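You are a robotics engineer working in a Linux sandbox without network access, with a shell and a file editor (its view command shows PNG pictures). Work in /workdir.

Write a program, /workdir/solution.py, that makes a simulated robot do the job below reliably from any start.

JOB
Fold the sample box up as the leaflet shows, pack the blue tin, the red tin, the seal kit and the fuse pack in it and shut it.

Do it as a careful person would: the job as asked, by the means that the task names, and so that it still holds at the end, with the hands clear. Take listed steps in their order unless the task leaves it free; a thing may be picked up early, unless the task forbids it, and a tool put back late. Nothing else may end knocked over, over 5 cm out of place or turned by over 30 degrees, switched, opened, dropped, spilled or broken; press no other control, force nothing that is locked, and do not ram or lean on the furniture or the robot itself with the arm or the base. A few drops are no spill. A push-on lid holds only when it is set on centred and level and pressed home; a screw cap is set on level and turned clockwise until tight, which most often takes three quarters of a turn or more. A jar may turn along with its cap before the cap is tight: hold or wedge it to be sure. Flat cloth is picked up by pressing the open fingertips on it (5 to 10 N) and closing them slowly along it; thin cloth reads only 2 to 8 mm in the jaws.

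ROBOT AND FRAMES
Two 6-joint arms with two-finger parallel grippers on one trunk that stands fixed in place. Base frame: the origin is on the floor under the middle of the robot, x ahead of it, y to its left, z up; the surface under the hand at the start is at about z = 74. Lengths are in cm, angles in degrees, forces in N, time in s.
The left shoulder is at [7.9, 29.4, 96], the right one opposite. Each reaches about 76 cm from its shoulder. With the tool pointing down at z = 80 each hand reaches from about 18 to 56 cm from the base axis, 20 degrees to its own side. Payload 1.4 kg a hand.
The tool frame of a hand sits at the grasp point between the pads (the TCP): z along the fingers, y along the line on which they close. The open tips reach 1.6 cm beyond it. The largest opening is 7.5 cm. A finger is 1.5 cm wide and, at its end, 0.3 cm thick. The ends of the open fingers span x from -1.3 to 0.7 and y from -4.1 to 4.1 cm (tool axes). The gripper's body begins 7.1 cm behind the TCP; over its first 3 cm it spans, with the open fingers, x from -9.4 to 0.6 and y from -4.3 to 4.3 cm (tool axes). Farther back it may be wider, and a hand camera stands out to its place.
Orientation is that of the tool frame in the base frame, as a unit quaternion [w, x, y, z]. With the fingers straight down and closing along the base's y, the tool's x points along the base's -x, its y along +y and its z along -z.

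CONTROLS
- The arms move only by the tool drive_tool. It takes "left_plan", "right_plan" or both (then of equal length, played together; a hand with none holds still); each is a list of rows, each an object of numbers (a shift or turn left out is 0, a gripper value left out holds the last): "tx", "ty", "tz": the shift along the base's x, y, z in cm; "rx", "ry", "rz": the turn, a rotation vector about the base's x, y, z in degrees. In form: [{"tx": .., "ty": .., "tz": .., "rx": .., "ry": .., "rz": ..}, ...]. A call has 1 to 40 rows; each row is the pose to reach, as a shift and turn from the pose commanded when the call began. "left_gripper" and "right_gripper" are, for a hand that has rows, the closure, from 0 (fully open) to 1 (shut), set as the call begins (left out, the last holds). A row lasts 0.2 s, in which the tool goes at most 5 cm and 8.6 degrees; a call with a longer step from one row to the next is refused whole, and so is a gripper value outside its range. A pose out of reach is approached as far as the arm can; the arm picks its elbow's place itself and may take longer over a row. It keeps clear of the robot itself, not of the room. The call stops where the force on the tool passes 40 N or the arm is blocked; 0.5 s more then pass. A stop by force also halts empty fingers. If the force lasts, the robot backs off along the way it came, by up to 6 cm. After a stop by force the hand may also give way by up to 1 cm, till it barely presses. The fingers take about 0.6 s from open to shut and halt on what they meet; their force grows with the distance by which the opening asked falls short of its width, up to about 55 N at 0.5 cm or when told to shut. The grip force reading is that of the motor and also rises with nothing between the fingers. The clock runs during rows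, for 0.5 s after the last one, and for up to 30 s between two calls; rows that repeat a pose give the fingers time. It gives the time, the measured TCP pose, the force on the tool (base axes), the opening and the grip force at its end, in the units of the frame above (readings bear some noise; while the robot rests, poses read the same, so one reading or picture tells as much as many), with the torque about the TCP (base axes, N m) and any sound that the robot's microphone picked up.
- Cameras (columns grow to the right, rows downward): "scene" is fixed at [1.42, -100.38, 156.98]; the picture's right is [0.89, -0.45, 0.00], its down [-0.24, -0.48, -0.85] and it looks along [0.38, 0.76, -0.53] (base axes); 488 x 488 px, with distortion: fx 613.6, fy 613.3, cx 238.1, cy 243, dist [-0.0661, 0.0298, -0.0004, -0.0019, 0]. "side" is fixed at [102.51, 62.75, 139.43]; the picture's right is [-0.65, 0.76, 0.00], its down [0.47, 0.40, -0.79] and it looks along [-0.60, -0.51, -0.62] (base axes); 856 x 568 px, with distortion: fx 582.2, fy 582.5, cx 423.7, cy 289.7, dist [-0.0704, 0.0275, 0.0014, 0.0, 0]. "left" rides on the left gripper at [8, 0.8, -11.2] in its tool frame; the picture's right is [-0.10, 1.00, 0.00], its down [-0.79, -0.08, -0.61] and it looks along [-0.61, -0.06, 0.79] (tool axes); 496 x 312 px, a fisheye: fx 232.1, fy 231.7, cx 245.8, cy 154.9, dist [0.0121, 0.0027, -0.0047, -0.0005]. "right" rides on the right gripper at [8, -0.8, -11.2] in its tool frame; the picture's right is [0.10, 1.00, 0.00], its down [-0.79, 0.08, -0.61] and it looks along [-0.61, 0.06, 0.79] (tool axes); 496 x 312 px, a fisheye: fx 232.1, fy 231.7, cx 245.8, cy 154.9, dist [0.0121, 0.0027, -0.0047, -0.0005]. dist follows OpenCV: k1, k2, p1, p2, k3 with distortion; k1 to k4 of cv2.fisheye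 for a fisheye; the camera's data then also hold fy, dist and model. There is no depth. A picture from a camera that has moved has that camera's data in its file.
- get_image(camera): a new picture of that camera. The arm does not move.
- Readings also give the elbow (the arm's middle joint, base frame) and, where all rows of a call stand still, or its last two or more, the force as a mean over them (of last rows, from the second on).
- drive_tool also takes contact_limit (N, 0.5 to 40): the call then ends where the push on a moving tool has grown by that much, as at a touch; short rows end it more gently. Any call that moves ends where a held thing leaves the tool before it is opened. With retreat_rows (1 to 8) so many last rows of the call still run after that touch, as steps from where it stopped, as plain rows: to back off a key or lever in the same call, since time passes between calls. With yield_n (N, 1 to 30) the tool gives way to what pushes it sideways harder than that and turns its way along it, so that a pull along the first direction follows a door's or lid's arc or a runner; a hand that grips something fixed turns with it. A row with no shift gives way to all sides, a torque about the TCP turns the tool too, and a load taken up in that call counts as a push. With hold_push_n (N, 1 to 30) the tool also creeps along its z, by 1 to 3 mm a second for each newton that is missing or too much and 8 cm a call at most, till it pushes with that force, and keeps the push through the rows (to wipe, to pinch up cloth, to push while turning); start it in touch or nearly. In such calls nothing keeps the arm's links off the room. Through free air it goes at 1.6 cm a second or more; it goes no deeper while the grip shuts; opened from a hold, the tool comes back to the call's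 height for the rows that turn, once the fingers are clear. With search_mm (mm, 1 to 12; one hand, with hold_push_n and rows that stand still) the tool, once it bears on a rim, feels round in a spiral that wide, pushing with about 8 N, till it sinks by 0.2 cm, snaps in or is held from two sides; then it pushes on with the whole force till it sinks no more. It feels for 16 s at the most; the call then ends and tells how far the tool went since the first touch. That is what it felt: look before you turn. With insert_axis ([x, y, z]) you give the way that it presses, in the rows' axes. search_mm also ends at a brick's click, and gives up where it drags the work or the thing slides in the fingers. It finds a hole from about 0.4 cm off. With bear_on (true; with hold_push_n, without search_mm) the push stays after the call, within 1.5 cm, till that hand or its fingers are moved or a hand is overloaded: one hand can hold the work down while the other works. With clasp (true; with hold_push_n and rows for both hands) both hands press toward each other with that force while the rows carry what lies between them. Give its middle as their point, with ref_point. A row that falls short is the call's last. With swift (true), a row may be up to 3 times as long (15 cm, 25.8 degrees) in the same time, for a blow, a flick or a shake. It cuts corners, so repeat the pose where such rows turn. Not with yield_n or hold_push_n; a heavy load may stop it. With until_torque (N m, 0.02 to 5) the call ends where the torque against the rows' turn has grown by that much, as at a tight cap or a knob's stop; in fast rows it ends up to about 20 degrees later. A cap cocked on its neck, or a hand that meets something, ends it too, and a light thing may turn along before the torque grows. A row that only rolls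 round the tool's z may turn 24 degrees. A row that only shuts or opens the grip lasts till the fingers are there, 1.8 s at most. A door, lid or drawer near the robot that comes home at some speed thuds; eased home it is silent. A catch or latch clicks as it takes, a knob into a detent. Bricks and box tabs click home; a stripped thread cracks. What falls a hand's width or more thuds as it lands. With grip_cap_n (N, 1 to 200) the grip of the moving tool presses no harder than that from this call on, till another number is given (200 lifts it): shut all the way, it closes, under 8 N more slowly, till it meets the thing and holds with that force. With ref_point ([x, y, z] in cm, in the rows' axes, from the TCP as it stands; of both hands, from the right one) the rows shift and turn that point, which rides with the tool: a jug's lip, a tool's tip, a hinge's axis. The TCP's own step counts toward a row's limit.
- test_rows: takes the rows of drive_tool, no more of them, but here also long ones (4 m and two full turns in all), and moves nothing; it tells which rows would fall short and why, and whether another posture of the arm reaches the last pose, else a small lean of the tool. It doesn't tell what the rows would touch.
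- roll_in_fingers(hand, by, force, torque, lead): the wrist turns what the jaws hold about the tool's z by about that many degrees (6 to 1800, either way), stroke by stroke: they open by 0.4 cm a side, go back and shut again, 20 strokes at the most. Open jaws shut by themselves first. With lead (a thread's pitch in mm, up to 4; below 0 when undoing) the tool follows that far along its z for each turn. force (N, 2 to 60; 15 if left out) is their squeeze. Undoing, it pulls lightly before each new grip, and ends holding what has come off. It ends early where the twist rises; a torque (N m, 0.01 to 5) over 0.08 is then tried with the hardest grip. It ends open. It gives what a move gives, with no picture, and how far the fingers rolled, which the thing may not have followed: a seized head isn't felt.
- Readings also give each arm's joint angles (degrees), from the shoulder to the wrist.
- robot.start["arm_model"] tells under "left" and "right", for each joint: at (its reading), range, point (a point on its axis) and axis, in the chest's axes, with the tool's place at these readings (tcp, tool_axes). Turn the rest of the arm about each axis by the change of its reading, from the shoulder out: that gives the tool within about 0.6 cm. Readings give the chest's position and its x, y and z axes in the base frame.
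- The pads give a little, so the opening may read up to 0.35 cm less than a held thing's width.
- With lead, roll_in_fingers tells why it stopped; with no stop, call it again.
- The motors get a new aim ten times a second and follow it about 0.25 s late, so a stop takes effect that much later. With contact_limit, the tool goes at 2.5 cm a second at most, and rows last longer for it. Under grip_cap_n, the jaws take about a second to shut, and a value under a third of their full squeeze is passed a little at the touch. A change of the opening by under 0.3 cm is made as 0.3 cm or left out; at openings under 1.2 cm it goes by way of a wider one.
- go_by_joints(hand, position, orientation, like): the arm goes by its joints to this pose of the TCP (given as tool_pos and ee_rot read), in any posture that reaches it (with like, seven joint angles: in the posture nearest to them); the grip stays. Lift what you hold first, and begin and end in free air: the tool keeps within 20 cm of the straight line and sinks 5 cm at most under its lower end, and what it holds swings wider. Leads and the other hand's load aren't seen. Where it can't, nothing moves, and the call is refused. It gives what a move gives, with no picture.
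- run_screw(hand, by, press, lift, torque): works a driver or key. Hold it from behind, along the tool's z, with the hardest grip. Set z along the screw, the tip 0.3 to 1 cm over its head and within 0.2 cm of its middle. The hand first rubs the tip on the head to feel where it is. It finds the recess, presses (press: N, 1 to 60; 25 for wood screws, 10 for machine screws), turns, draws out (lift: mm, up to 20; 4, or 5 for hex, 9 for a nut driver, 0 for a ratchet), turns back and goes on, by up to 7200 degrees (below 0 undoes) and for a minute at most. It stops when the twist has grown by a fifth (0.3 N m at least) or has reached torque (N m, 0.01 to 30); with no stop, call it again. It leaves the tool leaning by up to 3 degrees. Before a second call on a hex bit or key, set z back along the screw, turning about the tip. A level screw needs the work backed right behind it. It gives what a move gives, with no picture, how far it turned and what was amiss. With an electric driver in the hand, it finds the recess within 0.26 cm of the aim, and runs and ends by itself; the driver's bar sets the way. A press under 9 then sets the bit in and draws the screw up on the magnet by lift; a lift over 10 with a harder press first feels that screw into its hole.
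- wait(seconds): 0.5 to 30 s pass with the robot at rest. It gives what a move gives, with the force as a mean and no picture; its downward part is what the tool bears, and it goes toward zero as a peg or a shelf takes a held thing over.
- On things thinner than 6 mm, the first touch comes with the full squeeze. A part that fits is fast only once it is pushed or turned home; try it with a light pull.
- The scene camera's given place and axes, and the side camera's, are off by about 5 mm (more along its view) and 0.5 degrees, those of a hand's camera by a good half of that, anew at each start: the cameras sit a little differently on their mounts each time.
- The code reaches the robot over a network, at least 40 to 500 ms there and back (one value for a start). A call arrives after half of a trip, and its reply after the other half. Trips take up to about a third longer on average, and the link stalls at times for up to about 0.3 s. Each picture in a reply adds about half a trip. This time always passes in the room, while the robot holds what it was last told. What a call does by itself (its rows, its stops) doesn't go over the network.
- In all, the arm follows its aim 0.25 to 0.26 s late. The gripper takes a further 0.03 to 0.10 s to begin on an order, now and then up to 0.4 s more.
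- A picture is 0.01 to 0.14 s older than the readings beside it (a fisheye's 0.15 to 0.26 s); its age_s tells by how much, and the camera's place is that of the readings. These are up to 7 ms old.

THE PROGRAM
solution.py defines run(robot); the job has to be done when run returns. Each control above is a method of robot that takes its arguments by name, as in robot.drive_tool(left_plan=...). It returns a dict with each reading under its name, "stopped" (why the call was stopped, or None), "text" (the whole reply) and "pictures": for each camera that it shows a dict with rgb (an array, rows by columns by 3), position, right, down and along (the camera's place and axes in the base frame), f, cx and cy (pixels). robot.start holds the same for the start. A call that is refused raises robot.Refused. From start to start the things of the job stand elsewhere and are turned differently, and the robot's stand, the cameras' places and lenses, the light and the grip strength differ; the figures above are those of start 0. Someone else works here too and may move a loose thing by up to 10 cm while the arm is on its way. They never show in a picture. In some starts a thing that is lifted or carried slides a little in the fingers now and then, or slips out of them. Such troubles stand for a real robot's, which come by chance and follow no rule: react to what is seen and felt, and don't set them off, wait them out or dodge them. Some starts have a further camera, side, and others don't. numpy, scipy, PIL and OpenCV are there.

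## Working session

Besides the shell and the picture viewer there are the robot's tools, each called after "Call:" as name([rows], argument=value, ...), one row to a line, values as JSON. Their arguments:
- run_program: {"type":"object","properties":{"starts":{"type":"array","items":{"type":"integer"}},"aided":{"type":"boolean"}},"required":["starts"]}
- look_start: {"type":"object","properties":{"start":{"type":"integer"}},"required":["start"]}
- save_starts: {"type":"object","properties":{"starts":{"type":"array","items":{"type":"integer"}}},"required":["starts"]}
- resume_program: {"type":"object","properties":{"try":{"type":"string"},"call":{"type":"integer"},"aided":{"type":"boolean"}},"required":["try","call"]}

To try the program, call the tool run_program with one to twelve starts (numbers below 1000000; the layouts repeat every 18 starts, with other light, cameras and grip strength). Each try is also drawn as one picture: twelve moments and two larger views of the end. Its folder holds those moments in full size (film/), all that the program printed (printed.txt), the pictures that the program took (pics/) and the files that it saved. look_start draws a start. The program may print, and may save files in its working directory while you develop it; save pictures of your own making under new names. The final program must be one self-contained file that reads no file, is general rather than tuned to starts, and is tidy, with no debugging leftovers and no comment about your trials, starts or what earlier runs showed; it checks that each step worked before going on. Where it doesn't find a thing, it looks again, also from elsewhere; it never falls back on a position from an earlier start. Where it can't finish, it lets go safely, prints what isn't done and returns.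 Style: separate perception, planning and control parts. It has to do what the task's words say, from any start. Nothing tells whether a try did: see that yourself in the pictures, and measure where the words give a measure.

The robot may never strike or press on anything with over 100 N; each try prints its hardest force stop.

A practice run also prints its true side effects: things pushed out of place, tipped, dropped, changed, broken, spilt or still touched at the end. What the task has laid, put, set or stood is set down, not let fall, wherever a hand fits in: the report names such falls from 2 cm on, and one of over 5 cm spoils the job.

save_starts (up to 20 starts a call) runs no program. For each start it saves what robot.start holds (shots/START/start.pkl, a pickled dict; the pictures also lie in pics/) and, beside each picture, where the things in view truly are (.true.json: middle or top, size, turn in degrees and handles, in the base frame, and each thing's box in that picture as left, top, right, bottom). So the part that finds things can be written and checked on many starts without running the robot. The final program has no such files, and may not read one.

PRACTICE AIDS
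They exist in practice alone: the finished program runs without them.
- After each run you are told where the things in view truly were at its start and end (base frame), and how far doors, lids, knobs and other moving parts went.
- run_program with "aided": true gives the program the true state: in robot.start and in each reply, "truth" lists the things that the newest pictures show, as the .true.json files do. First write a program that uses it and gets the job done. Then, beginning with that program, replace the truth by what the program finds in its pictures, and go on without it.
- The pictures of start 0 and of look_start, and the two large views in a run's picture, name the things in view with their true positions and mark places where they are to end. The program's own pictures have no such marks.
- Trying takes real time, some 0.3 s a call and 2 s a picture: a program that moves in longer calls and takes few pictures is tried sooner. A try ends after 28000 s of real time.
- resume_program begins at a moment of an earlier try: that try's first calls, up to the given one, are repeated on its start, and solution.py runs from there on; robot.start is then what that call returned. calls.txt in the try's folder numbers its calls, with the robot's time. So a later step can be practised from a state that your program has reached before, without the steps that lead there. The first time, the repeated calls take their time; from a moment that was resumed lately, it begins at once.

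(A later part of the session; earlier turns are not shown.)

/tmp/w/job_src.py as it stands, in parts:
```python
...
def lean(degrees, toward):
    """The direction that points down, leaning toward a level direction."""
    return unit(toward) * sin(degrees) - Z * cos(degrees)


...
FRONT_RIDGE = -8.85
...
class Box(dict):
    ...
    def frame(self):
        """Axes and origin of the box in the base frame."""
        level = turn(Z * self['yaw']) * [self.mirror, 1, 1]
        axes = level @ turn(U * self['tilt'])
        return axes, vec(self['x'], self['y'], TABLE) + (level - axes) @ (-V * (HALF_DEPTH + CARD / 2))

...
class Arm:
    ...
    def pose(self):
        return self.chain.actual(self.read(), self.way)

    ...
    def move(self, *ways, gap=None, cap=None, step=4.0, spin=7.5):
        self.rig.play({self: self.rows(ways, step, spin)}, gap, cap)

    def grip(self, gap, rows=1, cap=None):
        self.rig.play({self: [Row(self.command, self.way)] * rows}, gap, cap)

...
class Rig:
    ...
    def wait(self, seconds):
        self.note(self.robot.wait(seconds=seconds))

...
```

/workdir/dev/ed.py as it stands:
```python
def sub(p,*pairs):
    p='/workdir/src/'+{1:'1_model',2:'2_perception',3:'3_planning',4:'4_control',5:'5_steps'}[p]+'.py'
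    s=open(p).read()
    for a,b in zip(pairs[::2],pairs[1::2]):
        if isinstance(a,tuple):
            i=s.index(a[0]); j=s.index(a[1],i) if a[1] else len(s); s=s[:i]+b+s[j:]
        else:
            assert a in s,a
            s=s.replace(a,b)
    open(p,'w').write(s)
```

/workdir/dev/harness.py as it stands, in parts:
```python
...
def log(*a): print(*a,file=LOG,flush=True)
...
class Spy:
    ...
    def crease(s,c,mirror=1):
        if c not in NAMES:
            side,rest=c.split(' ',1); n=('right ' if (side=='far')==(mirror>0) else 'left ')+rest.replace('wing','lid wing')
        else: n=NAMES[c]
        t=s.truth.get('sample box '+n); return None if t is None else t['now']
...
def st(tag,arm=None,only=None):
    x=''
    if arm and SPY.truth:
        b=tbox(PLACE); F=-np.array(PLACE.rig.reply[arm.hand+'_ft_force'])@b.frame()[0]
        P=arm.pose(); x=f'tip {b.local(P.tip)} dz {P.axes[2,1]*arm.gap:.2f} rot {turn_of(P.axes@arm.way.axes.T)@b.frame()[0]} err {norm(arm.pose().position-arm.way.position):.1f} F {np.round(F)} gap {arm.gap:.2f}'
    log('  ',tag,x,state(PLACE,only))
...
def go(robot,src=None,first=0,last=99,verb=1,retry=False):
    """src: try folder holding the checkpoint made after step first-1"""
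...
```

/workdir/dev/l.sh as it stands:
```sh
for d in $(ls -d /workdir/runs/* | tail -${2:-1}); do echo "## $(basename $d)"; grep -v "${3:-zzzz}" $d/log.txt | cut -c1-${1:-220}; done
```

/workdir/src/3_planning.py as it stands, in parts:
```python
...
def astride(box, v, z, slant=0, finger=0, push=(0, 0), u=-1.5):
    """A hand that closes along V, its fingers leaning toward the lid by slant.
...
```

```bash
cd /workdir; cat dev/steps.py | cut -c1-260; sh dev/l.sh 200 1 | tail -30
```

```text
from rig import *
U=V(1,0,0); VV=V(0,1,0)
def lean(deg,toward): return -UP*np.cos(np.radians(deg))+unit(toward)*np.sin(np.radians(deg))
def crease_moment(th,length): return .0006*length*(8+.38*th if th>13 else th)
class Flap:
    def __init__(s,c,n,L,length,cam,pitch,P=24):
        s.c=V(*c,.3); s.n=np.asarray(n,float); s.L=L; s.length=length; s.a=np.cross(s.n,UP); s.cam=np.asarray(cam,float); s.pitch=pitch; s.P=P; s.r=2.5; s.lat=4
        s.seat=s.c-s.n*1.7; s.gap=min(7.5,L+2.6)
    def way(s,f,tip,phi,gap,P=0,M=0,lat=0):
        Q=rotv(s.a*phi)
        return f.way(tip,Q@lean(s.pitch,-s.cam),Q@s.cam,finger=-Q@s.n*gap/2,push=-UP*P-s.n*lat,twist=s.a*M)
    def rad(s,th,r): return s.c-UP*.15+r*(s.n*np.cos(np.radians(th))+UP*np.sin(np.radians(th)))
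    def hover(s,f,h): return s.way(f,s.seat+UP*h,-2,s.gap)
    def press(s,f): return s.way(f,s.seat,-2,s.gap,s.P,-.2,s.lat)
    def rock(s,f,phi,gap): return s.way(f,s.seat,phi,gap,s.P,min(.2,phi*.015),s.lat)
    def bend(s,f,th,load=1): return s.way(f,s.rad(th,s.r),th-90,0,7*load,crease_moment(th,s.length)*load)
    def keys(s,f): return [s.hover(f,6),s.press(f),s.rock(f,28,5),s.bend(f,142),s.bend(f,80,0)]
def rate(A,ways):
    c=np.array([A.check(w) for w in ways]); return c[:,1].max()+3*max(0,7-c[:,0].min())

def easy(A,w):
    q,qc,short=A.joints(w); (p,R),(p0,R0)=A.ch.fk(qc),A.ch.fk(q)
    return A.margin(w)>2 and np.linalg.norm(p-p0)<12.7 and np.linalg.norm(rvec(R@R0.T))<22.5
cosd=lambda a:np.cos(np.radians(a)); sind=lambda a:np.sin(np.radians(a))
def bite(g,A,fl,th,only,cap=12,first=False,most=34,peak=0,deep=2.6,dwell=5):
    f=g.setbox(); reach=fl.L*max(0,cosd(th)); d=min(deep,6.65-reach); fl.seat=fl.c-fl.n*d; fl.gap=min(7.5,reach+d+.9)
    phi=next((p for p in range(24 if th<8 else most,14,-2) if easy(A,fl.rock(f,p,6)) and easy(A,fl.rock(f,p,3))),16)
    if first: A.move(fl.hover(f,8),gap=fl.gap)
    A.move(fl.hover(f,1.2),gap=fl.gap)
    A.move(fl.hover(f,0),fl.press(f),step=1.5)
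    if th<45: A.grip(reach+d-2,grip_cap_n=cap); g.st('squeeze',A,only)
    g0=A.gap; A.move(*[fl.rock(f,p,g0-.02*p) for p in np.linspace(0,phi,5)[1:]],gap=g0-1.6,step=4,turn=8.4,grip_cap_n=cap); g.st(f'rock {phi} d {d:.1f}',A,only)
    if peak and th>18:
        goal=(d*sind(peak)+.3)/sind(peak-phi)
        for _ in range(6):
            g0=A.gap; g1=max(goal,g0-1.3)
            if g0<goal+.3: break
            A.move(fl.rock(f,phi,g1),fl.rock(f,phi,g1),gap=g1-.1,step=.5,grip_cap_n=cap+2); g.st(f'to {g1:.1f}',A,only)
            if g0-A.gap<.25: break
    if dwell: [g.note(g.r.wait(seconds=min(30,dwell-t))) for t in range(0,dwell,30)]
    A.move(fl.way(f,fl.seat,10,fl.gap,3),gap=fl.gap); g.st('open',A,only)
def prise(g,A,fl,name,want=31):
    only=[name]
    for k in range(6):
        th=g.angles().get(name,0)
        if th>=want: break
        bite(g,A,fl,th,only,first=k==0)
    pinch(g,A,fl,g.angles().get(name,0),only)
def pinch(g,A,fl,th,only):
    f=g.setbox(); at=fl.rad(th,fl.L-2.5)
    pose=lambda phi,h=0:fl.way(f,at+rotv(fl.a*phi)@(fl.n*.9+UP*h),phi,0)
    phi=next((p for p in (-15,-10,-5) if min(A.margin(pose(p)),A.margin(pose(p,3)))>3),0)
    A.move(pose(phi,3),pose(phi),gap=5.5,step=2); g.st('seat',A,only)
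    A.grip(0,grip_cap_n=60); g.st(f'pinch {phi}',A,only)
    l=g.setbox().local(A.tip())-fl.c; fl.r=np.hypot(l@fl.n,l[2]+.15); fl.c=fl.c+fl.a*(l@fl.a)
def brake(g,A,fl,only,top=142):
    f=g.setbox()
    A.move(fl.bend(f,120),fl.bend(f,top),step=1.5,turn=4); g.st(top,A,only)
    A.move(fl.bend(f,110,.5),fl.bend(f,88,0),step=1.5); g.st('back',A,only)
def slide(g,A,fl,xy,yaw):
    f=g.setbox(); w=A.at; to=Frame(xy,yaw if f.flip>0 else 180+yaw,f.flip); Q=to.B@f.B.T
    w=fl.bend(f,95,0).shifted(UP*.3); A.move(w,way(to.o+Q@(w.p-f.o),Q@w.R),step=1.5,turn=3); g.st('slid',A)
def release(g,A,z=84):
    A.grip(2.5); A.lift(z); g.st('free',A)
def side1(g):
    A=g.front; fl=Flap((-9.65,-5),-U,4.93,17.6,-VV,15,26); only=['side']
    prise(g,A,fl,'-side'); slide(g,A,fl,(37.5,-7),-8); brake(g,A,fl,only); slide(g,A,fl,(34,-9),-3); release(g,A)
def side2(g):
    A=g.front; fl=Flap((9.65,-6),U,4.93,17.6,-VV,5,24); fl.lat=1; only=['side']
    prise(g,A,fl,'+side'); brake(g,A,fl,only); slide(g,A,fl,(37,-3),0); release(g,A)
def hold(g,H,at,toward,P=15,pitch=33):
    f=g.setbox(); w=lambda z,P:f.way(V(*at,z),lean(pitch,toward),-toward,push=-UP*P)
    H.move(w(9,0),gap=0,grip_cap_n=15); H.move(w(1.2,0),w(.3,P),step=2); g.st('hold',H,['x'])
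def ear(g,A,s,e,top=163):
    f=g.setbox(); name='+-'[s<0]+'fb'[e>0]+'ear'; only=[name,name[0]+'side']; n=U*s; out=VV*e; hinge=n*9.65+out*8.82
    def w(a,h=0,M=0,off=0):
        a=np.radians(a); along=out*np.cos(a)-n*np.sin(a)
        return f.way(hinge+along*(5.2 if s>0 else 3.7)+n*off+UP*(2.9+h),-UP,along*s,twist=np.cross(out,-n)*M)
    a0=next(a for a in (0,8,16,24,32) if A.margin(w(a))>3)
    A.move(w(a0,5,off=.3),gap=5); A.move(w(a0,off=.3),step=2); A.move(w(a0,off=.15),w(a0),w(a0),w(a0),gap=0,grip_cap_n=30); g.st(f'pinch {a0}',A,only)
    A.move(*[w(a,M=.08) for a in (45,75,105,135,top,top)]); g.st(top,A,only)
    A.move(w(125),w(88)); A.grip(2.5); A.move(w(88,5)); g.st('rest',A,only)
def ears(g):
    for A,H,e in ((g.front,g.back,-1),(g.back,g.front,1)):
        hold(g,H,(0,-16.5*e),VV*e,pitch=25)
        for s in (1,-1): ear(g,A,s,e)
        A.lift(88); g.pic('side'); H.lift(86)

def fprise(g):
    A=g.front; fl=Flap((-2.6,-14.4),-VV,5.15,19,-U,9,24); only=['front','top','inner','fear']
    for k in range(7):
        a=g.angles(); th=a.get('wall top',0)+a.get('inner',0)
        if th>=86: break
        bite(g,A,fl,th,only,first=k==0,most=32,peak=172,deep=4.4)
    A.lift(84); fl=Flap((-2.6,-9.15),-VV,5.7,19,-U,9,24)
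    for k in range(3):
        th=g.angles().get('front',0)
        if th>=12: break
        bite(g,A,fl,max(th,8),only,first=k==0,most=32)
    A.lift(86); g.pic('side')
def roll(g):
    A,H=g.front,g.back; hold(g,H,(0,4.5),-VV,P=20); f=g.setbox(); only=['front','top','inner','fear','side']
    def w(v,z,lam,gap,F=(0,0)):
        Q=rotv([lam,0,0]); return f.way(V(-1.5,v,z),Q@-UP,-U,finger=-Q@VV*gap/2,push=V(0,*F))
    def arc(th,r=3.3):
        F=.7*crease_moment(th,19)/r*100; return w(-9.15-r*cosd(th)-.25*sind(th),.15+r*sind(th)-.25*cosd(th),45,7.4,(F*sind(th),F*cosd(th)*.5))
    A.move(w(-19,8,45,7.4),gap=7.4,grip_cap_n=30); A.move(w(-18,.3,45,7.4),w(-14,.2,45,7.4,(1,0)),step=2); g.st('push',A,only)
    A.move(w(-13,1.6,45,7.4,(2,1)),arc(45),step=1); g.st('lift',A,only)
    A.move(arc(60),arc(70),step=1); g.st('70',A,only)
    A.move(w(-10,3.4,45,7.4,(6,0))); g.st('up',A,only)
    for z,lam,gap,F in ((3.6,38,6,(5,0)),(3.6,30,4.8,(5,0)),(3.2,16,3.9,(3,-3)),(2,4,3.5,(3,-8)),(1.,0,3.5,(4,-10)),(.8,0,3.5,(4,-10))):
        A.move(w(-9.6,z,lam,gap,F),gap=gap,step=.6,turn=4); g.st(f'{lam} {gap}',A,only)
    for k in range(2):
        for cap in (20,60):
            A.move(w(-9.4,.8,0,1,(4,-20)),gap=0,step=.5,turn=3,grip_cap_n=cap); A.grip(0); g.st(f'shut {cap}',A,only)
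        wait(g,6); g.st('dwell',A,only)
        A.move(w(-9.4,.8,0,1,(4,-28)),gap=0,grip_cap_n=22); A.grip(0,3); g.st('ease',A,only)
        A.grip(0,3,grip_cap_n=60); g.st('hard',A,only)
        if k==0: A.move(w(-9.6,2,0,2.5,(5,0)),gap=2.5); g.st('up',A,only)
    g.pic('side'); g.pic('scene')
def probe(g,A,w):
    p,R=A.cmd; p1,R1=A.ch.fk(A.joints(w)[1])
    r=g.r.test_rows(**{A.h+'_plan':[dict(zip(('tx','ty','tz','rx','ry','rz'),map(float,np.r_[p1+UP*k-p,rvec(R1@R.T)]))) for k in (0,)]})
    return r['text']
def roll2(g):
    A,H=g.front,g.back; f=g.setbox(); only=['front','top','inner']
    def w(v,z,F): return f.way(V(-1.5,v,z),-UP,-U,push=V(0,*F))
    for cap in (30,22):
        A.move(w(-8.5,2.8,(4,9)),gap=1.8); g.st('up',A,only)
        A.move(w(-8.9,2.8,(4,0)),gap=0,grip_cap_n=60); A.grip(0,3); g.st('hard',A,only)
        A.move(w(-8.9,1.5,(4,-31)),gap=0,grip_cap_n=cap); g.st(cap,A,only); A.grip(0,8); g.st(cap,A,only)
    H.lift(90)
    for u in (-8,-5,5,8):
        for name,al,cam in (('vert+v',-UP,VV),('vert-u',-UP,-U),('l30',lean(30,-VV),VV),('l30-u',lean(30,-VV),-U),('l-18',lean(18,VV),VV),('out',lean(25,-U*np.sign(u)),VV)):
            x=f.way(V(u,-8.5,5.6),al,cam,push=-UP*32); t=probe(g,H,x)
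            log(u,name,round(H.margin(x)),t[:130].replace('\n',' '))
def wait(g,t): g.note(g.r.wait(seconds=t))
def over(g):
    A=g.front
    for name,fl in (('+side',Flap((9.65,-5),U,4.93,17.6,-VV,5,24)),('-side',Flap((-9.65,-5),-U,4.93,17.6,-VV,15,24))):
        fl.lat=2
        for k in range(3):
            th=g.angles().get(name,0)
            if th>=85: break
            bite(g,A,fl,th,['side'],first=k==0,most=32,peak=166,deep=5.2,cap=20)
        A.lift(84)
    g.pic('side')

def test(g):
    A=g.front; fl=Flap((9.65,-5),U,4.93,17.6,-VV,5,24); fl.lat=2
    for k,d in enumerate((90,0,0)):
        bite(g,A,fl,g.angles()['+side'],['side'],first=k==0,most=32,peak=150,deep=5.2,cap=20,dwell=d)
    A.lift(84)
def fw(f,v,z,lam,gap,F=(0,0),lead=-1,u=-1.5,M=0):
    Q=rotv([lam,0,0]); return f.way(V(u,v,z),Q@-UP,-U,finger=lead*Q@VV*gap/2,push=V(0,*F),twist=-U*M)
def fup(g):
    A,H=g.front,g.back; fl=Flap((-2.6,-14.4),-VV,5.15,19,-U,9,24); only=['front','top','inner','fear']
    for k in range(3):
        a=g.angles(); th=a.get('wall top',0)+a.get('inner',0)
        if th>=10: break
        bite(g,A,fl,0,only,first=k==0)
    A.lift(80); hold(g,H,(0,4.5),-VV,P=20); f=g.setbox()
    w=lambda v,z,F=(0,0):fw(f,v,z,45,7.4,F)
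    def arc(th,r):
        F=.22/r*100; return w(-9.15-r*cosd(th)-.25*sind(th),.15+r*sind(th)-.25*cosd(th),(F*sind(th),F*cosd(th)*.5))
    A.move(w(-22,5),gap=7.4,grip_cap_n=30); A.move(w(-21,.2,(0,-2)),w(-18.3,.2,(1,-2)),step=1.5); g.st('push',A,only)
    A.move(arc(15,8.7),arc(30,8.3),step=1); g.st('lift',A,only)
    A.move(arc(50,6.5),arc(70,4.6),arc(88,4.4),step=1.5); g.st('up',A,only); wait(g,5)
    A.move(arc(60,4.4),w(-17,3),w(-19,8)); g.st('rest',A,only)
def sweep(g):
    A=g.front; f=g.setbox(); only=['front','top','inner','fear','side']; r=2.2
    w=lambda v,z,lam,gap,F=(0,0):fw(f,v,z,lam,gap,F,1)
    A.move(w(-17,7,35,4.5),gap=4.5); A.move(w(-13,6,35,4.5),w(-10,7.1,25,4.5,(4,0)),step=1.5); g.st('up',A,only)
    for b in (0,25,50):
        F=10-b*-.03
        A.move(w(-9.15+r*sind(b)-.45*cosd(b),5.07+r*cosd(b)+.15*sind(b),25-b*.15,4.5,(F*cosd(b),-F*sind(b))),step=1); g.st(f'b {b}',A,only)
    for v,z,F in ((-8.1,5.9,(3,-12)),(-8.6,5.3,(1,-15)),(-8.8,5.2,(0,-19))):
        A.move(w(v,z,12,6,F),gap=6,step=1); g.st(f'z {z}',A,only)
    wait(g,6); A.move(w(-7,5.2,10,4.5,(3,-8)),gap=4.5,step=1); g.st('in',A,only)
    for v,z,lam,gap,F in ((-6.3,3.8,8,3.6,(0,-12)),(-6.3,2.4,0,3.3,(2,-12)),(-6.5,1.3,0,3,(3,-8))):
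        A.move(w(v,z,lam,gap,F),gap=gap,step=.6,turn=4); g.st(f'{lam} {gap}',A,only)
    A.move(w(-8.4,1.3,0,1,(3,-8)),gap=0,step=.5,turn=3,grip_cap_n=30); A.grip(0); g.st('shut',A,only)
    A.grip(0,grip_cap_n=60); g.st('hard',A,only); log(g.last['text'][-200:])
    A.grip(3); g.st('open',A,only); A.lift(84); g.st('free',A,only)
def home(g):
    A,H=g.front,g.back; f=g.setbox(); only=['front','top','inner']
    w=lambda z,F=(0,0),lam=0:fw(f,-8.85,z,lam,0,F)
    def st(t): g.st(t,A,['x']); log('   ',[g.truth['sample box '+k]['now'] for k in ('front wall','wall top','inner wall')])
    w1=lambda v,z,F=(0,0):fw(f,v,z,-3,3,F,1)
    A.move(w1(-7.4,7),gap=3); A.move(w1(-7.4,1.6),step=1.5)
    for F in (6,10,14,17): A.move(w1(-8.3,1.4,(-F,-.45*F)),step=.7); A.grip(3,3); st(F)
    A.move(w1(-7.6,1.6)); st('off')
    A.move(w(1.5),gap=1.6); A.move(w(1.5),gap=0,grip_cap_n=22); A.grip(0,6); st('cap')
    for P in (20,30): A.move(w(1.0,(0,-P)),step=.5); st(P)
    A.move(w(1.4,(0,-3))); A.move(w(1.4),gap=2); st('open'); A.lift(84); st('free')
## 074_start6
 look 153 v1 s0.89 e(0.4,0.5,2) at(39.8,-4.3,4)
 look 167 v3 s0.77 e(0.3,0.3,1) at(36.7,-3.5,-2) fs -0/0
   press tip [11.2 -5.4  0.2] dz 0.24 rot [ 0.4 -0.2 -1.3] err 0.2 F [ -3.  -1. -23.] gap 7.48 (36.7,-3.5,-2) x 37
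   squeeze tip [10.8 -5.3  0.2] dz 0.20 rot [ 0.6 -0.2 -1.3] err 0.2 F [ -1.   0. -24.] gap 6.38 (37.1,-3.6,-2) x 37
   rock 26 fold 1.1 tip [ 9.6 -5.1  1.4] dz -2.02 rot [ 1.9  0.7 -0.9] err 0.3 F [ -3.   1. -22.] gap 4.75 (37.2,-3.6,-2) ns 88
 look 178 v3 s0.78 e(0.3,0.4,1) at(37.0,-3.5,-2) fs 0/0
   press tip [11.  -5.2  0.3] dz 0.25 rot [ 0.3 -0.1 -1.3] err 0.5 F [ -1.  -0. -24.] gap 7.43 (37.0,-3.5,-2) x 37
   squeeze tip [10.9 -5.3  0.2] dz 0.21 rot [ 1.3 -0.  -0.6] err 0.4 F [ -3.   1. -24.] gap 5.94 (37.5,-3.6,-1) x 38
   rock 26 fold 1.1 tip [ 9.7 -5.2  1.4] dz -1.95 rot [ 2.2 -0.2 -0.6] err 0.5 F [ -4.  -1. -24.] gap 4.43 (37.5,-3.6,-1) ns 88
 look 189 v3 s0.75 e(0.2,0.4,1) at(37.2,-3.5,-2) fs 0/0
   press tip [11.2 -5.   0.2] dz 0.23 rot [ 0.5 -0.3 -0.7] err 0.6 F [  7.   4. -24.] gap 7.48 (37.2,-3.5,-2) x 37
   squeeze tip [10.7 -5.1  0.2] dz 0.21 rot [ 1.1 -0.2 -0.7] err 0.6 F [ -3.  -1. -24.] gap 6.45 (37.7,-3.5,-1) x 38
   rock 26 fold 1.1 tip [ 9.5 -5.   1.4] dz -2.07 rot [ 2.7  1.5 -0.4] err 0.6 F [ -2.   0. -25.] gap 5.00 (37.7,-3.5,-1) ns 88
 look 200 v3 s0.78 e(0.3,0.4,0) at(37.6,-3.5,-2) fs 0/0
   press tip [11.2 -5.   0.2] dz 0.22 rot [ 0.5 -0.3 -0.8] err 0.5 F [ -3.  -2. -23.] gap 7.48 (37.6,-3.5,-2) x 38
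   squeeze tip [10.8 -5.1  0.2] dz 0.22 rot [ 1.1 -0.1 -0.7] err 0.6 F [ -3.  -1. -24.] gap 6.40 (38.0,-3.5,-1) x 38
   rock 26 fold 1.1 tip [ 9.4 -5.   1.4] dz -1.92 rot [ 2.3  1.3 -0.5] err 0.7 F [ -1.   2. -24.] gap 4.62 (38.0,-3.5,-1) ns 88
 look 211 v3 s0.76 e(0.2,0.4,1) at(38.0,-3.5,-1) fs 0/0
   press tip [11.2 -5.2  0.2] dz 0.24 rot [ 0.5 -0.2 -1.1] err 0.5 F [ -2.  -1. -24.] gap 7.48 (38.0,-3.5,-1) x 38
   squeeze tip [10.9 -5.1  0.2] dz 0.21 rot [ 0.8 -0.1 -0.8] err 0.5 F [  2.   3. -24.] gap 6.43 (38.4,-3.5,-1) x 38
   rock 24 fold 1.2 tip [ 9.6 -5.   1.3] dz -1.92 rot [ 2.7  1.1 -0.6] err 0.6 F [ -4.  -1. -24.] gap 4.96 (38.5,-3.5,-1) ns 88
 look 222 v3 s0.80 e(-0.1,0.4,1) at(38.4,-3.5,-1) fs 1/0
   press tip [10.9 -5.5  0.3] dz 0.36 rot [-0.6  0.8 -1.5] err 0.7 F [  6.   4. -25.] gap 7.41 (38.4,-3.5,-1) x 38
   squeeze tip [11.4 -5.4  0.2] dz 0.19 rot [-0.  -0.1 -0.7] err 0.1 F [  2.   2. -24.] gap 5.71 (38.6,-3.6,-1) x 39
   rock 22 fold 1.2 tip [10.2 -5.5  1.1] dz -1.53 rot [ 1.8  1.1 -1.1] err 0.1 F [ -6.   0. -24.] gap 4.30 (38.6,-3.5,-1) fs 1 ns 88
  TEXT 229 433.3 ['right SHORT: row 4 (row 4: joint 4 at its end (1 is at the shoulder); short by 2.1 cm and 0.0 degrees)']
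FAIL 4 raise the far side n 229 Trouble('a move was cut short (a pose was out of reach)') (38.4,-3.4,-1) fs 1 ns 88 nfe -13 nbe -14
['raise_side:1478', 'bite:1442', 'move:1043', 'play:1088']
```

View /workdir/start0/pics/000_side.png

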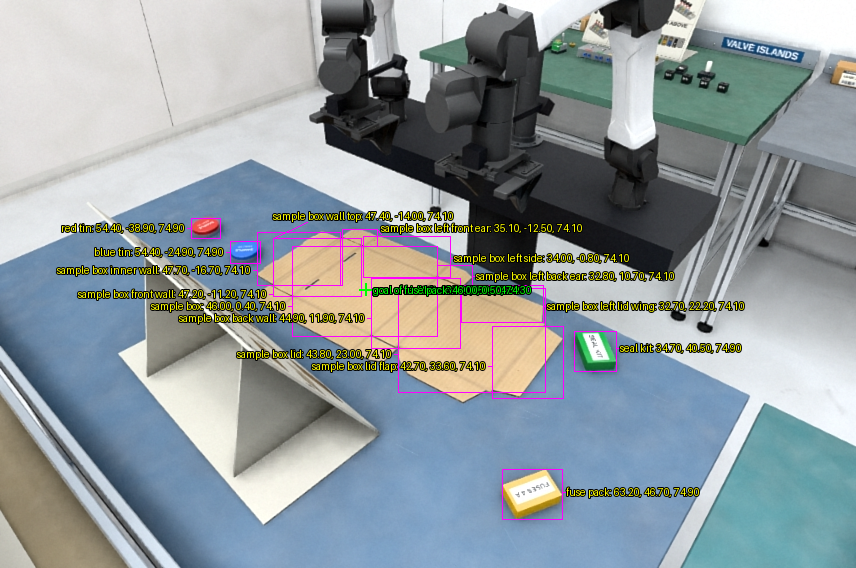

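```bash
cd /workdir; cat > /tmp/e.py <<'E'
import sys; sys.path.insert(0,'/workdir/dev')
from ed import sub
sub(3,"camera pitch sideways","camera pitches sideways",
"-V, -5, 3, 5.2)","-V, (10, -5), 3, 5.2)","-V, 15, 3, 5.2)","-V, (15, 15), 3, 5.2)","-U, 9, 4, 2.6)","-U, (9, 9), 4, 2.6)",
"self.box, self.edge = box, edge\n","self.box, self.edge, self.pitch = box, edge, edge.pitches[int(angle > 7)]\n",
"lean(edge.pitch,","lean(self.pitch,")
E
python3 /tmp/e.py; cat dev/dry.py; cat /tmp/w/t5.py
```

```text
import sys,time; sys.path.insert(0,'/workdir/dev')
import harness
from harness import *
REC=[]
def mock(place):
    def play(plans,gap=None,cap=None):
        rig=place.rig; rig.reply=dict(rig.reply); st=traceback.extract_stack()
        f=[x for x in st if x.filename=='job_src.py' and x.name not in('move','grip','play','both','travel','approach')][-1]; tr=any(x.name=='travel' for x in st)
        for arm,rows in plans.items():
            other=[a for a in place.arms if a is not arm][0].balls()
            g=arm.gap if gap is None else gap
            for r in rows:
                b=arm.chain.balls(arm.chain.solve(r.command)[0],g)
                REC.append((f.name,f.lineno,arm.hand[0],tr,arm.chain.margin(r.way),(norm(b[:,None,:3]-other[:,:3])-b[:,3:]-other[:,3]).min()))
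            arm.command,arm.way=rows[-1]; w=arm.chain.way(arm.chain.drive(arm.way)[0]); q=Rotation.from_matrix(w.axes).as_quat()
            rig.reply[arm.hand+'_tool_pos']=list(w.position); rig.reply[arm.hand+'_ee_rot']=[q[3],*q[:3]]
            if gap is not None: rig.reply[arm.hand+'_finger_gap']=gap if gap>0 else {'roll_front':.9,'take_tray':.9,'click_home':.9}.get(f.name,.21)
        if f.name=='click_home' and gap==0: rig.clicks=2
    place.rig.play=play; place.rig.wait=lambda s:0; place.look=lambda *a,**k:0
    for a in place.arms: a.allows=lambda r:True
def run(place,fn,*args):
    REC.clear(); t=time.time(); err=''
    try: fn(place,*args)
    except Trouble as e: err=str(e)+str([f.lineno for f in traceback.extract_tb(e.__traceback__)[1:]])
    w=[r for r in REC if not r[3]] or REC or [('',0,'',0,99,99)]; m=min(w,key=lambda r:r[4]); o=min(w,key=lambda r:r[5])
    return f'{m[4]:.0f}@{m[2]}{m[1]} arms {o[5]:.0f}@{o[1]} rows {sum(r[3] for r in REC)} {err}'
def load(src,k):
    place=pickle.load(open(f'/workdir/runs/{src}/ck{k}.pkl','rb'))[0]; mock(place); return place
import sys; sys.path.insert(0,'/workdir/dev')
from dry import *
job.slide_blank=lambda *a:0
for stn in ((36,-3.5,-1),(35,-4,-7),(36,-4,-7),(37.5,-4,-1),(36,-7,-1),(36,0,-1),(36,-3.5,5)):
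    p=load('071_start6',4); p.box=p.box.placed(*stn).but({'far side':85,'near side':85}); print(stn)
    for a in p.arms: p.park(a)
    print('  ',*[run(p,*s[1:])+' |' for s in STEPS[5:10]])
p.box=p.box.placed(36,-3.5,-1)
for s in STEPS[10:14]+STEPS[18:]: print(s[0],run(p,*s[1:]))
```

Call:
resume_program(try="071_start6", call=148, aided=true)

```text
start 6: the program ran to its end; ended at 680 s after 217 calls; force stops 0; side effects: none; picture: runs/075_start6/film.png
truly, at the start (base frame, cm): sample box middle [39.1, -6.4, 74.1], turned 10.0 degrees; blue tin middle [49.8, -34.0, 74.9], turned -15.0 degrees; sample box inside top [39.0, -6.2, 74.3], turned 10.0 degrees; red tin middle [41.3, -41.3, 74.9], turned -170.0 degrees; seal kit middle [56.4, 25.5, 74.9], turned 14.0 degrees; fuse pack middle [43.1, 35.6, 74.9], turned 116.0 degrees; sample box inner wall middle [41.9, -23.3, 74.1], turned to 0.0 degrees (shut 90.0, open 0.0); sample box back wall middle [37.1, 5.1, 74.1], turned to -0.0 degrees (shut 90.0, open 0.0); sample box lid middle [35.3, 16.0, 74.1], turned to 0.0 degrees (shut 90.0, open 0.0); sample box wall top middle [41.4, -20.6, 74.1], turned to -0.0 degrees (shut 90.0, open 0.0); sample box left lid wing middle [24.3, 14.5, 74.1], turned to 0.0 degrees (shut 90.0, open 0.0); sample box front wall middle [41.0, -17.9, 74.1], turned to -0.0 degrees (shut 90.0, open 0.0); sample box left back ear middle [25.2, 3.0, 74.1], turned to 0.0 degrees (shut 90.0, open 0.0); sample box left front ear middle [29.1, -20.0, 74.1], turned to -0.0 degrees (shut 90.0, open 0.0); sample box right lid wing middle [46.2, 18.2, 74.1], turned to 0.0 degrees (shut 90.0, open 0.0); sample box lid flap middle [33.5, 26.5, 74.1], turned to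 0.0 degrees (shut 90.0, open 0.0)
truly, at the end (base frame, cm): sample box middle [35.8, -3.3, 74.2], turned -4.0 degrees; blue tin middle [49.8, -34.0, 74.9], turned -15.0 degrees; sample box inside top [35.8, -3.2, 74.3], turned -4.0 degrees; red tin middle [41.3, -41.3, 74.9], turned -170.0 degrees; seal kit middle [49.8, 46.3, 74.9], turned 40.0 degrees; fuse pack middle [35.7, 42.0, 74.9], turned 129.0 degrees; sample box wall top middle [35.2, -12.2, 79.1], turned to 76.3 degrees (shut 90.0, open 0.0); sample box inner wall middle [35.2, -11.8, 76.8], turned to 102.6 degrees (shut 90.0, open 0.0); sample box front wall middle [35.2, -12.5, 76.6], turned to 89.6 degrees (shut 90.0, open 0.0); sample box left back ear middle [29.5, 6.2, 76.6], turned to 84.3 degrees (shut 90.0, open 0.0); sample box right front ear middle [42.0, -12.6, 76.7], turned to 89.6 degrees (shut 90.0, open 0.0); sample box right back ear middle [43.4, 5.3, 76.7], turned to 84.1 degrees (shut 90.0, open 0.0); sample box back wall middle [36.6, 8.3, 74.2], turned to 0.0 degrees (shut 90.0, open 0.0); sample box left side middle [26.2, -2.7, 76.6], turned to 89.7 degrees (shut 90.0, open 0.0); sample box right side middle [45.5, -4.0, 76.6], turned to 88.6 degrees (shut 90.0, open 0.0); sample box lid middle [37.4, 19.3, 74.1], turned to -0.0 degrees (shut 90.0, open 0.0)
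truly, parts that move: sample box inner wall turns from 90 (shut) to 0 (open) degrees: 0 at the start, -0.1 to 109.9 on the way, 102.6 at the end; sample box back wall turns from 90 (shut) to 0 (open) degrees: -0 at the start, -1.5 to 0.2 on the way, 0 at the end; sample box lid turns from 90 (shut) to 0 (open) degrees: 0 at the start, -0.1 to 1.2 on the way, -0 at the end; sample box wall top turns from 90 (shut) to 0 (open) degrees: -0 at the start, -0.2 to 87.1 on the way, 76.3 at the end; sample box left lid wing turns from 90 (shut) to 0 (open) degrees: 0 at the start, 0 to 0.1 on the way, 0.1 at the end; sample box front wall turns from 90 (shut) to 0 (open) degrees: -0 at the start, -1 to 90.8 on the way, 89.6 at the end; sample box left back ear turns from 90 (shut) to 0 (open) degrees: 0 at the start, -13.7 to 161 on the way, 84.3 at the end; sample box left front ear turns from 90 (shut) to 0 (open) degrees: -0 at the start, -13.4 to 161.6 on the way, 89.6 at the end
FAIL lock the tabs
```

```bash
cd /workdir; sh dev/l.sh 200 1
```

```text
## 075_start6
 look 153 v1 s0.88 e(0.4,0.5,1) at(39.8,-4.3,4)
 look 167 v3 s0.78 e(0.4,0.2,1) at(36.7,-3.6,-2) fs 0/0
   press tip [11.2 -5.5  0.1] dz 0.24 rot [-0.3 -0.2  0. ] err 0.0 F [  2.   1. -23.] gap 7.48 (36.7,-3.6,-2) x 37
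   squeeze tip [10.8 -5.3  0.1] dz 0.19 rot [-0.4 -0.3  0. ] err 0.1 F [ -0.  -0. -23.] gap 6.43 (37.1,-3.7,-2) x 37
   rock 16 fold 1.4 tip [10.4 -5.2  1.2] dz -1.74 rot [ 0.8 -0.2 -0.1] err 0.5 F [ -7.  -2. -23.] gap 6.26 (37.1,-3.7,-2) fs 24 ns 88
 look 179 v3 s0.76 e(0.4,0.4,1) at(36.9,-3.7,-2) fs 9/8
   press tip [10.9 -5.2  0.2] dz 0.25 rot [ 0.6 -0.1 -1.5] err 0.4 F [ -2.  -1. -23.] gap 7.48 (36.9,-3.7,-2) x 37
   squeeze tip [10.7 -5.2  0.2] dz 0.21 rot [ 0.6 -0.2 -1.2] err 0.4 F [ -3.  -1. -24.] gap 6.59 (37.3,-3.7,-2) x 37
   rock 28 fold 1.1 tip [ 9.9 -5.1  1.8] dz -2.76 rot [ 2.7  0.6 -0.6] err 0.5 F [ -7.   1. -23.] gap 6.01 (37.3,-3.7,-2) fs 49 ns 88
 look 190 v3 s0.75 e(0.5,0.1,1) at(37.3,-3.7,-2) fs 18/24
   press tip [10.9 -4.9  0.2] dz 0.22 rot [ 0.6 -0.3 -0.8] err 0.3 F [ -3.  -0. -24.] gap 7.43 (37.3,-3.7,-2) x 37
   squeeze tip [10.5 -5.   0.2] dz 0.21 rot [ 1.  -0.  -0.7] err 0.4 F [  0.   2. -23.] gap 5.90 (37.7,-3.7,-1) x 38
   rock 28 fold 1.2 tip [10.7 -4.7  1.5] dz -2.11 rot [ 3.7 -2.8 -0.5] err 2.1 F [ -4.   4. -22.] gap 4.14 (36.9,-3.4,-2) fs 58 ns 88
 look 203 v3 s0.75 e(0.3,0.2,1) at(36.4,-3.3,-3) fs 31/30
   press tip [10.6 -5.4  0.2] dz 0.22 rot [ 0.3 -0.3 -1.2] err 0.1 F [ -2.  -0. -24.] gap 7.48 (36.4,-3.2,-3) x 36
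   squeeze tip [10.4 -5.4  0.2] dz 0.14 rot [ 1.4 -0.4 -0.3] err 0.4 F [ -2.   2. -23.] gap 4.89 (36.9,-3.3,-2) x 37
   rock 32 fold 1.2 tip [ 8.2 -5.1  0.8] dz -0.56 rot [ 3.  -1.5 -1.1] err 1.5 F [ -8.   1. -22.] gap 1.01 (36.9,-3.3,-2) fs 119 ns 88
 look 217 v3 s0.73 e(0.1,0.0,0) at(35.9,-3.0,-4) fs 72/68
   press tip [ 8.1 -4.9  0.2] dz 0.23 rot [ 0.4 -0.2 -0.8] err 0.1 F [  3.   3. -24.] gap 7.50 (35.9,-3.0,-4) x 36
   rock 36 fold 2.0 tip [ 5.6 -4.7  1.4] dz -1.27 rot [ 2.1 -1.7 -1.1] err 0.9 F [  1.   2. -25.] gap 2.08 (36.1,-3.0,-3) fs 145 ns 88
 look 230 v3 s0.70 e(0.2,0.0,1) at(35.8,-2.9,-4) fs 89/87
== ck5 n230 t415 (163s cpu2) raise the far side (35.8,-2.9,-4) fs 87 ffe -11 fbe -11 ns 88 nfe -13 nbe -14
 look 235 v1 s0.63 e(0.0,0.4,0) at(35.8,-2.9,-4)
 look 249 v2 s0.71 e(-0.3,0.4,1) at(35.8,-2.9,-4)
== ck6 n256 t474 (61s cpu1) fold the front ears in (35.8,-2.9,-4) fs 87 ffe 84 fbe -11 ns 88 nfe 85 nbe -14
 look 264 v1 s0.63 e(0.2,0.6,1) at(35.8,-2.9,-4)
 look 274 v2 s0.81 e(-0.2,0.7,0) at(35.8,-2.9,-4)
== ck7 n281 t531 (64s cpu1) fold the back ears in (35.8,-2.9,-4) fs 87 ffe 84 fbe 84 ns 89 nfe 85 nbe 84
 look 288 v3 s0.82 e(0.3,0.4,1) at(35.8,-2.9,-4) front 2/0 top -2/-0 inner -0/0
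   press tip [ -3.1 -16.9   0.3] dz 0.24 rot [-0.2 -0.1  0.2] err 0.2 F [  1.   3. -24.] gap 7.50 (35.8,-2.9,-4) x 36
   squeeze tip [ -3.1 -16.5   0.3] dz 0.23 rot [ 0.1 -0.1  0.1] err 0.2 F [  1.   3. -23.] gap 6.47 (35.8,-3.3,-4) x 36
   rock 26 fold 1.0 tip [ -3.4 -16.2   1.9] dz -2.70 rot [-1.   1.  -0.4] err 0.8 F [  1.   7. -24.] gap 5.94 (35.8,-3.3,-4) fs 87 ns 89 top 16 inner 21
 look 299 v3 s0.81 e(0.4,0.6,1) at(35.8,-3.1,-4) front 2/0 top -0/3 inner 7/7
 look 313 v3 s0.72 e(0.1,0.8,0) at(35.8,-3.1,-4) front 49/50 top 5/5 inner 12/9
== ck8 n313 t590 (52s cpu1) raise the front wall (35.8,-3.1,-4) front 50 top 5 inner 9 fs 85 ffe 84 fbe 84 ns 87 nfe 85 nbe 84
 look 315 v1 s0.64 e(0.3,1.5,1) at(35.8,-3.1,-4)
== ck9 n328 t620 (34s cpu0) roll the front wall over (35.8,-3.1,-4) front 90 top 72 inner 100 fs 89 ffe 90 fbe 84 ns 90 nfe 90 nbe 84
   22 20 tip [-1.7 -9.3  1.8] dz 0.03 rot [ 1.7 -0.5 -0. ] err 1.1 F [ -2.  -2. -23.] gap 0.88 (35.8,-3.2,-4) front 90 top 71 inner 110
   22 30 tip [-2.  -9.5  1.6] dz 0.02 rot [ 1.3  0.1 -0. ] err 0.8 F [ -0.  -1. -31.] gap 0.88 (35.8,-3.2,-4) front 90 top 72 inner 108
   30 20 tip [-1.8 -9.4  1.7] dz 0.02 rot [ 1.6 -0.4 -0. ] err 1.0 F [  1.  -1. -23.] gap 0.88 (35.8,-3.2,-4) front 90 top 74 inner 107
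   30 30 tip [-2.  -9.5  1.7] dz 0.02 rot [ 1.3 -0.1  0.1] err 0.9 F [  1.  -0. -30.] gap 0.88 (35.8,-3.2,-4) front 90 top 74 inner 106
   16 20 tip [-1.8 -9.3  1.7] dz 0.03 rot [ 1.7 -0.2 -0. ] err 0.9 F [  2.  -1. -22.] gap 0.88 (35.8,-3.3,-4) front 90 top 75 inner 105
   16 30 tip [-2.1 -9.5  1.5] dz 0.02 rot [ 1.3  0.2 -0. ] err 0.7 F [  2.  -1. -31.] gap 0.88 (35.8,-3.3,-4) front 90 top 75 inner 105
   40 20 tip [-2.  -9.4  1.6] dz 0.02 rot [ 1.6 -0.   0.1] err 0.9 F [  0.  -2. -22.] gap 0.88 (35.8,-3.3,-4) front 90 top 76 inner 104
   40 30 tip [-2.2 -9.5  1.4] dz 0.02 rot [1.2 0.6 0.1] err 0.7 F [  4.  -1. -31.] gap 0.88 (35.8,-3.3,-4) front 90 top 76 inner 104
   22 20 tip [-1.9 -9.4  1.6] dz 0.02 rot [ 1.6 -0.  -0. ] err 0.8 F [ -1.  -2. -21.] gap 0.88 (35.8,-3.3,-4) front 90 top 76 inner 104
   22 30 tip [-2.1 -9.5  1.6] dz 0.02 rot [ 1.2  0.2 -0. ] err 0.7 F [  0.  -1. -30.] gap 0.88 (35.8,-3.3,-4) front 90 top 77 inner 104
FAIL 9 lock the tabs n 361 Trouble('the tabs do not click home') (35.8,-3.3,-4) front 90 top 76 inner 103 fs 89 ffe 90 fbe 84 ns 90 nfe 90 nbe 84
['click_home:1611']
```

```bash
cd /workdir; ls runs | tr '\n' ' ' | cut -c1-100; grep -l click runs/*/log.txt; cut -c1-170 runs/052*/log.txt | head -50; cut -c1-170 runs/051*/log.txt | tail -22
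```

```text
002_start0 003_start0 003_start15 003_start6 004_start15 005_start8 006_start8 007_start8 008_start6
runs/052_start6/log.txt
runs/075_start6/log.txt
== home
6 tip [ -1.62 -10.     1.59] err 0.2 1 F [-1. -8. -3.] gap 3.09 3 [35.8, -4.4, 74.1] -1.0  {}
    [89.8, 69.7, 108.4]
10 tip [-1.56 -9.94  1.56] err 0.2 1 F [  0. -10.  -5.] gap 3.11 4 [35.8, -4.5, 74.1] -1.0  {}
    [89.8, 69.7, 108.5]
14 tip [-1.43 -9.94  1.47] err 1.4 4 F [  0. -10.  -6.] gap 3.13 5 [35.8, -5.8, 74.1] -1.0  {}
    [89.8, 69.5, 109.1]
17 tip [-1.69 -9.83  0.94] err 3.9 9 F [ 0. -9. -4.] gap 3.13 4 [35.5, -8.4, 74.1] -1.0  {}
    [89.7, 76.3, 104.0]
off tip [-2.17 -7.83  1.2 ] err 2.8 6 F [5. 8. 1.] gap 3.09 2 [35.5, -8.4, 74.2] -1.0 1 {}
    [90.5, 76.8, 102.2]
cap tip [-2.12 -8.62  1.57] err 3.1 6 F [ 1.  8. -2.] gap 1.01 21 [35.5, -7.8, 74.3] -1.0 1 {}
    [90.5, 76.8, 103.5]
20 tip [-2.42 -8.75  1.26] err 3.3 7 F [ -1.   5. -23.] gap 1.05 24 [35.6, -7.8, 74.1] -1.0  {}
    [90.5, 78.7, 101.7]
  TEXT 458.9 ['heard: click, click']
30 tip [-2.62 -8.85  1.21] err 3.4 7 F [  2.   8. -32.] gap 1.07 24 [35.6, -7.8, 74.1] -1.0  {}
    [90.5, 79.4, 101.0]
open tip [-2.12 -8.23  1.18] err 2.7 5 F [1. 6. 0.] gap 2.02 3 [35.6, -7.7, 74.2] -1.0  {}
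    [90.5, 78.8, 100.2]
free tip [-2.2  -8.48  8.11] err 0.4 1 F [1. 1. 3.] gap 1.97 0 [35.6, -7.7, 74.1] -1.0  {}
    [89.5, 78.8, 100.2]
ckpt home 215 t 463.1
== home
cap 8 tip [-1.56 -8.87  3.08] err 0.1 0 F [ 1. -1.  0.] gap 0.86 30 [35.8, -4.4, 74.1] -1.0  {}
    [90.0, 68.8, 111.2]
0 tip [-1.54 -8.87  2.96] err 1.5 0 F [ 2.  1. -8.] gap 0.86 29 [35.8, -4.4, 74.1] -1.0  {}
    [90.0, 68.8, 111.2]
0 tip [-1.54 -8.87  2.96] err 1.5 0 F [ 2.  1. -9.] gap 0.86 29 [35.8, -4.4, 74.1] -1.0  {}
    [90.0, 68.8, 111.1]
open tip [-1.37 -8.65  2.88] err 0.9 1 F [ 3.  1. -4.] gap 2.96 0 [35.8, -4.4, 74.1] -1.0  {}
    [87.4, 66.2, 84.6]
cap 14 tip [-1.4  -8.79  3.05] err 0.1 0 F [ 2.  1. -1.] gap 1.11 14 [35.8, -4.4, 74.1] -1.0  {}
    [90.0, 70.0, 103.6]
24 tip [-1.5  -8.84  2.45] err 0.9 0 F [  2.   0. -28.] gap 1.18 18 [35.8, -4.4, 74.1] -1.0  {}
    [89.9, 70.1, 104.1]
24 tip [-1.48 -8.83  2.18] err 0.7 0 F [  2.   1. -26.] gap 1.15 16 [35.8, -4.4, 74.1] -1.0  {}
    [90.1, 69.7, 104.9]
  TEXT 455.2 ['stopped in row 2 (right hand): the force on the tool passed its limit at 40 N (the readings are from after the stop); the commanded pose is now the measure
STOP  [35.7, -5.3, 74.2] -2.0  {front: 88, inner: 84, -bear: 85, -fear: 89, -side: 88, +bear: 84, +fear: 89, +side: 88, wall top: 70}
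```

```bash
cd /workdir; ls runs/075_start6 runs/075_start6/pics | tail -22 | tr '\n' ' '; cat dev/mont.py
```

```text
340_scene.json 340_scene.png 341_side.json 341_side.png 346_left.json 346_left.png 353_right.json 353_right.png 354_scene.json 354_scene.png 355_side.json 355_side.png 357_right.json 357_right.png 406_scene.json 406_scene.png 407_side.json 407_side.png 408_left.json 408_left.png 409_right.json 409_right.png import sys
from PIL import Image, ImageDraw
def mont(files,cols,w,out,labels=None):
    ims=[Image.open(f).convert('RGB') if isinstance(f,str) else f for f in files]
    h=int(w*ims[0].height/ims[0].width)
    rows=(len(ims)+cols-1)//cols
    M=Image.new('RGB',(cols*w,rows*h))
    for i,im in enumerate(ims):
        im=im.resize((w,h),Image.LANCZOS)
        ImageDraw.Draw(im).text((3,3),labels[i] if labels else str(i),fill=(255,0,0))
        M.paste(im,((i%cols)*w,(i//cols)*h))
    M.save(out)
if __name__=='__main__':
    mont(sys.argv[4:],int(sys.argv[2]),int(sys.argv[3]),sys.argv[1],[f.split('/')[-1] for f in sys.argv[4:]])
```

```bash
cd /workdir; cat > solution.py <<'E'
import sys; sys.path.insert(0,'/workdir/dev')
from harness import *
import harness as H
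def run(robot):
    place=go(robot,'075_start6',9,8); arm=place.front; S=H.SPY
    def s(t): st(t,arm,['x']); log('      ',[S.crease(c) for c in ('front','top','inner')],place.rig.clicks)
    def pinch(z,down=0,out=0,M=0):
        w=astride(place.box,FRONT_RIDGE,z,push=(-out,-down)); return w._replace(torque=w.torque+place.box.mirror*place.box.frame()[0]@U*M)
    s('start')
    arm.move(arm.pose(),gap=1.6); s('open'); arm.move(pinch(1.6)); arm.grip(0,rows=6,cap=24); s('grip')
    arm.move(pinch(1.1,20),step=.5); s('20')
    for M in (-.15,-.3):
        arm.move(pinch(1.1,20,0,M),step=.5); place.rig.wait(3); s(f'M{M}')
    arm.move(pinch(1.1,20,8,-.3),step=.5); place.rig.wait(3); s(f'out')
    arm.move(pinch(1.1,30,8,-.3),step=.5); place.rig.wait(3); s(f'30')
    place.rig.wait(15); s('dwell')
    arm.move(pinch(1.4,3)); s('off')
    S.get_image(camera='left')
E
```

```text
(no output)
```

Call:
resume_program(try="075_start6", call=328, aided=true)

```text
start 6: the program ran to its end; ended at 668 s after 15 calls; force stops 0; side effects: sample box is still touched; sample box front is still touched; sample box inner is still touched; picture: runs/076_start6/film.png
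truly, at the start (base frame, cm): sample box middle [39.1, -6.4, 74.1], turned 10.0 degrees; blue tin middle [49.8, -34.0, 74.9], turned -15.0 degrees; sample box inside top [39.0, -6.2, 74.3], turned 10.0 degrees; red tin middle [41.3, -41.3, 74.9], turned -170.0 degrees; seal kit middle [56.4, 25.5, 74.9], turned 14.0 degrees; fuse pack middle [43.1, 35.6, 74.9], turned 116.0 degrees; sample box inner wall middle [41.9, -23.3, 74.1], turned to 0.0 degrees (shut 90.0, open 0.0); sample box back wall middle [37.1, 5.1, 74.1], turned to -0.0 degrees (shut 90.0, open 0.0); sample box lid middle [35.3, 16.0, 74.1], turned to 0.0 degrees (shut 90.0, open 0.0); sample box wall top middle [41.4, -20.6, 74.1], turned to -0.0 degrees (shut 90.0, open 0.0); sample box left lid wing middle [24.3, 14.5, 74.1], turned to 0.0 degrees (shut 90.0, open 0.0); sample box front wall middle [41.0, -17.9, 74.1], turned to -0.0 degrees (shut 90.0, open 0.0); sample box left back ear middle [25.2, 3.0, 74.1], turned to 0.0 degrees (shut 90.0, open 0.0); sample box left front ear middle [29.1, -20.0, 74.1], turned to -0.0 degrees (shut 90.0, open 0.0); sample box right lid wing middle [46.2, 18.2, 74.1], turned to 0.0 degrees (shut 90.0, open 0.0); sample box lid flap middle [33.5, 26.5, 74.1], turned to 0.0 degrees (shut 90.0, open 0.0)
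truly, at the end (base frame, cm): sample box middle [35.8, -3.3, 74.1], turned -4.0 degrees; blue tin middle [49.8, -34.0, 74.9], turned -15.0 degrees; sample box inside top [35.8, -3.1, 74.3], turned -4.0 degrees; red tin middle [41.3, -41.3, 74.9], turned -170.0 degrees; seal kit middle [49.8, 46.3, 74.9], turned 40.0 degrees; fuse pack middle [35.7, 42.0, 74.9], turned 129.0 degrees; sample box inner wall middle [35.2, -11.8, 76.8], turned to 100.2 degrees (shut 90.0, open 0.0); sample box front wall middle [35.1, -12.4, 76.6], turned to 89.6 degrees (shut 90.0, open 0.0); sample box wall top middle [35.2, -12.1, 79.1], turned to 80.2 degrees (shut 90.0, open 0.0); sample box left front ear middle [28.5, -11.6, 76.6], turned to 89.6 degrees (shut 90.0, open 0.0); sample box back wall middle [36.6, 8.3, 74.2], turned to 0.0 degrees (shut 90.0, open 0.0); sample box left back ear middle [29.5, 6.3, 76.6], turned to 84.4 degrees (shut 90.0, open 0.0); sample box right front ear middle [41.9, -12.6, 76.7], turned to 89.6 degrees (shut 90.0, open 0.0); sample box right back ear middle [43.4, 5.3, 76.7], turned to 84.1 degrees (shut 90.0, open 0.0); sample box left side middle [26.1, -2.6, 76.6], turned to 89.8 degrees (shut 90.0, open 0.0); sample box right side middle [45.5, -3.9, 76.6], turned to 88.7 degrees (shut 90.0, open 0.0)
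truly, parts that move: sample box inner wall turns from 90 (shut) to 0 (open) degrees: 0 at the start, -0.1 to 109.4 on the way, 100.2 at the end; sample box back wall turns from 90 (shut) to 0 (open) degrees: -0 at the start, -1.5 to 0.2 on the way, 0 at the end; sample box lid turns from 90 (shut) to 0 (open) degrees: 0 at the start, -0.1 to 1.2 on the way, 0 at the end; sample box wall top turns from 90 (shut) to 0 (open) degrees: -0 at the start, -0.2 to 87.1 on the way, 80.2 at the end; sample box left lid wing turns from 90 (shut) to 0 (open) degrees: 0 at the start, 0 to 0.1 on the way, 0.1 at the end; sample box front wall turns from 90 (shut) to 0 (open) degrees: -0 at the start, -1 to 90.8 on the way, 89.6 at the end; sample box left back ear turns from 90 (shut) to 0 (open) degrees: 0 at the start, -13.7 to 161 on the way, 84.4 at the end; sample box left front ear turns from 90 (shut) to 0 (open) degrees: -0 at the start, -13.4 to 161.6 on the way, 89.6 at the end
```

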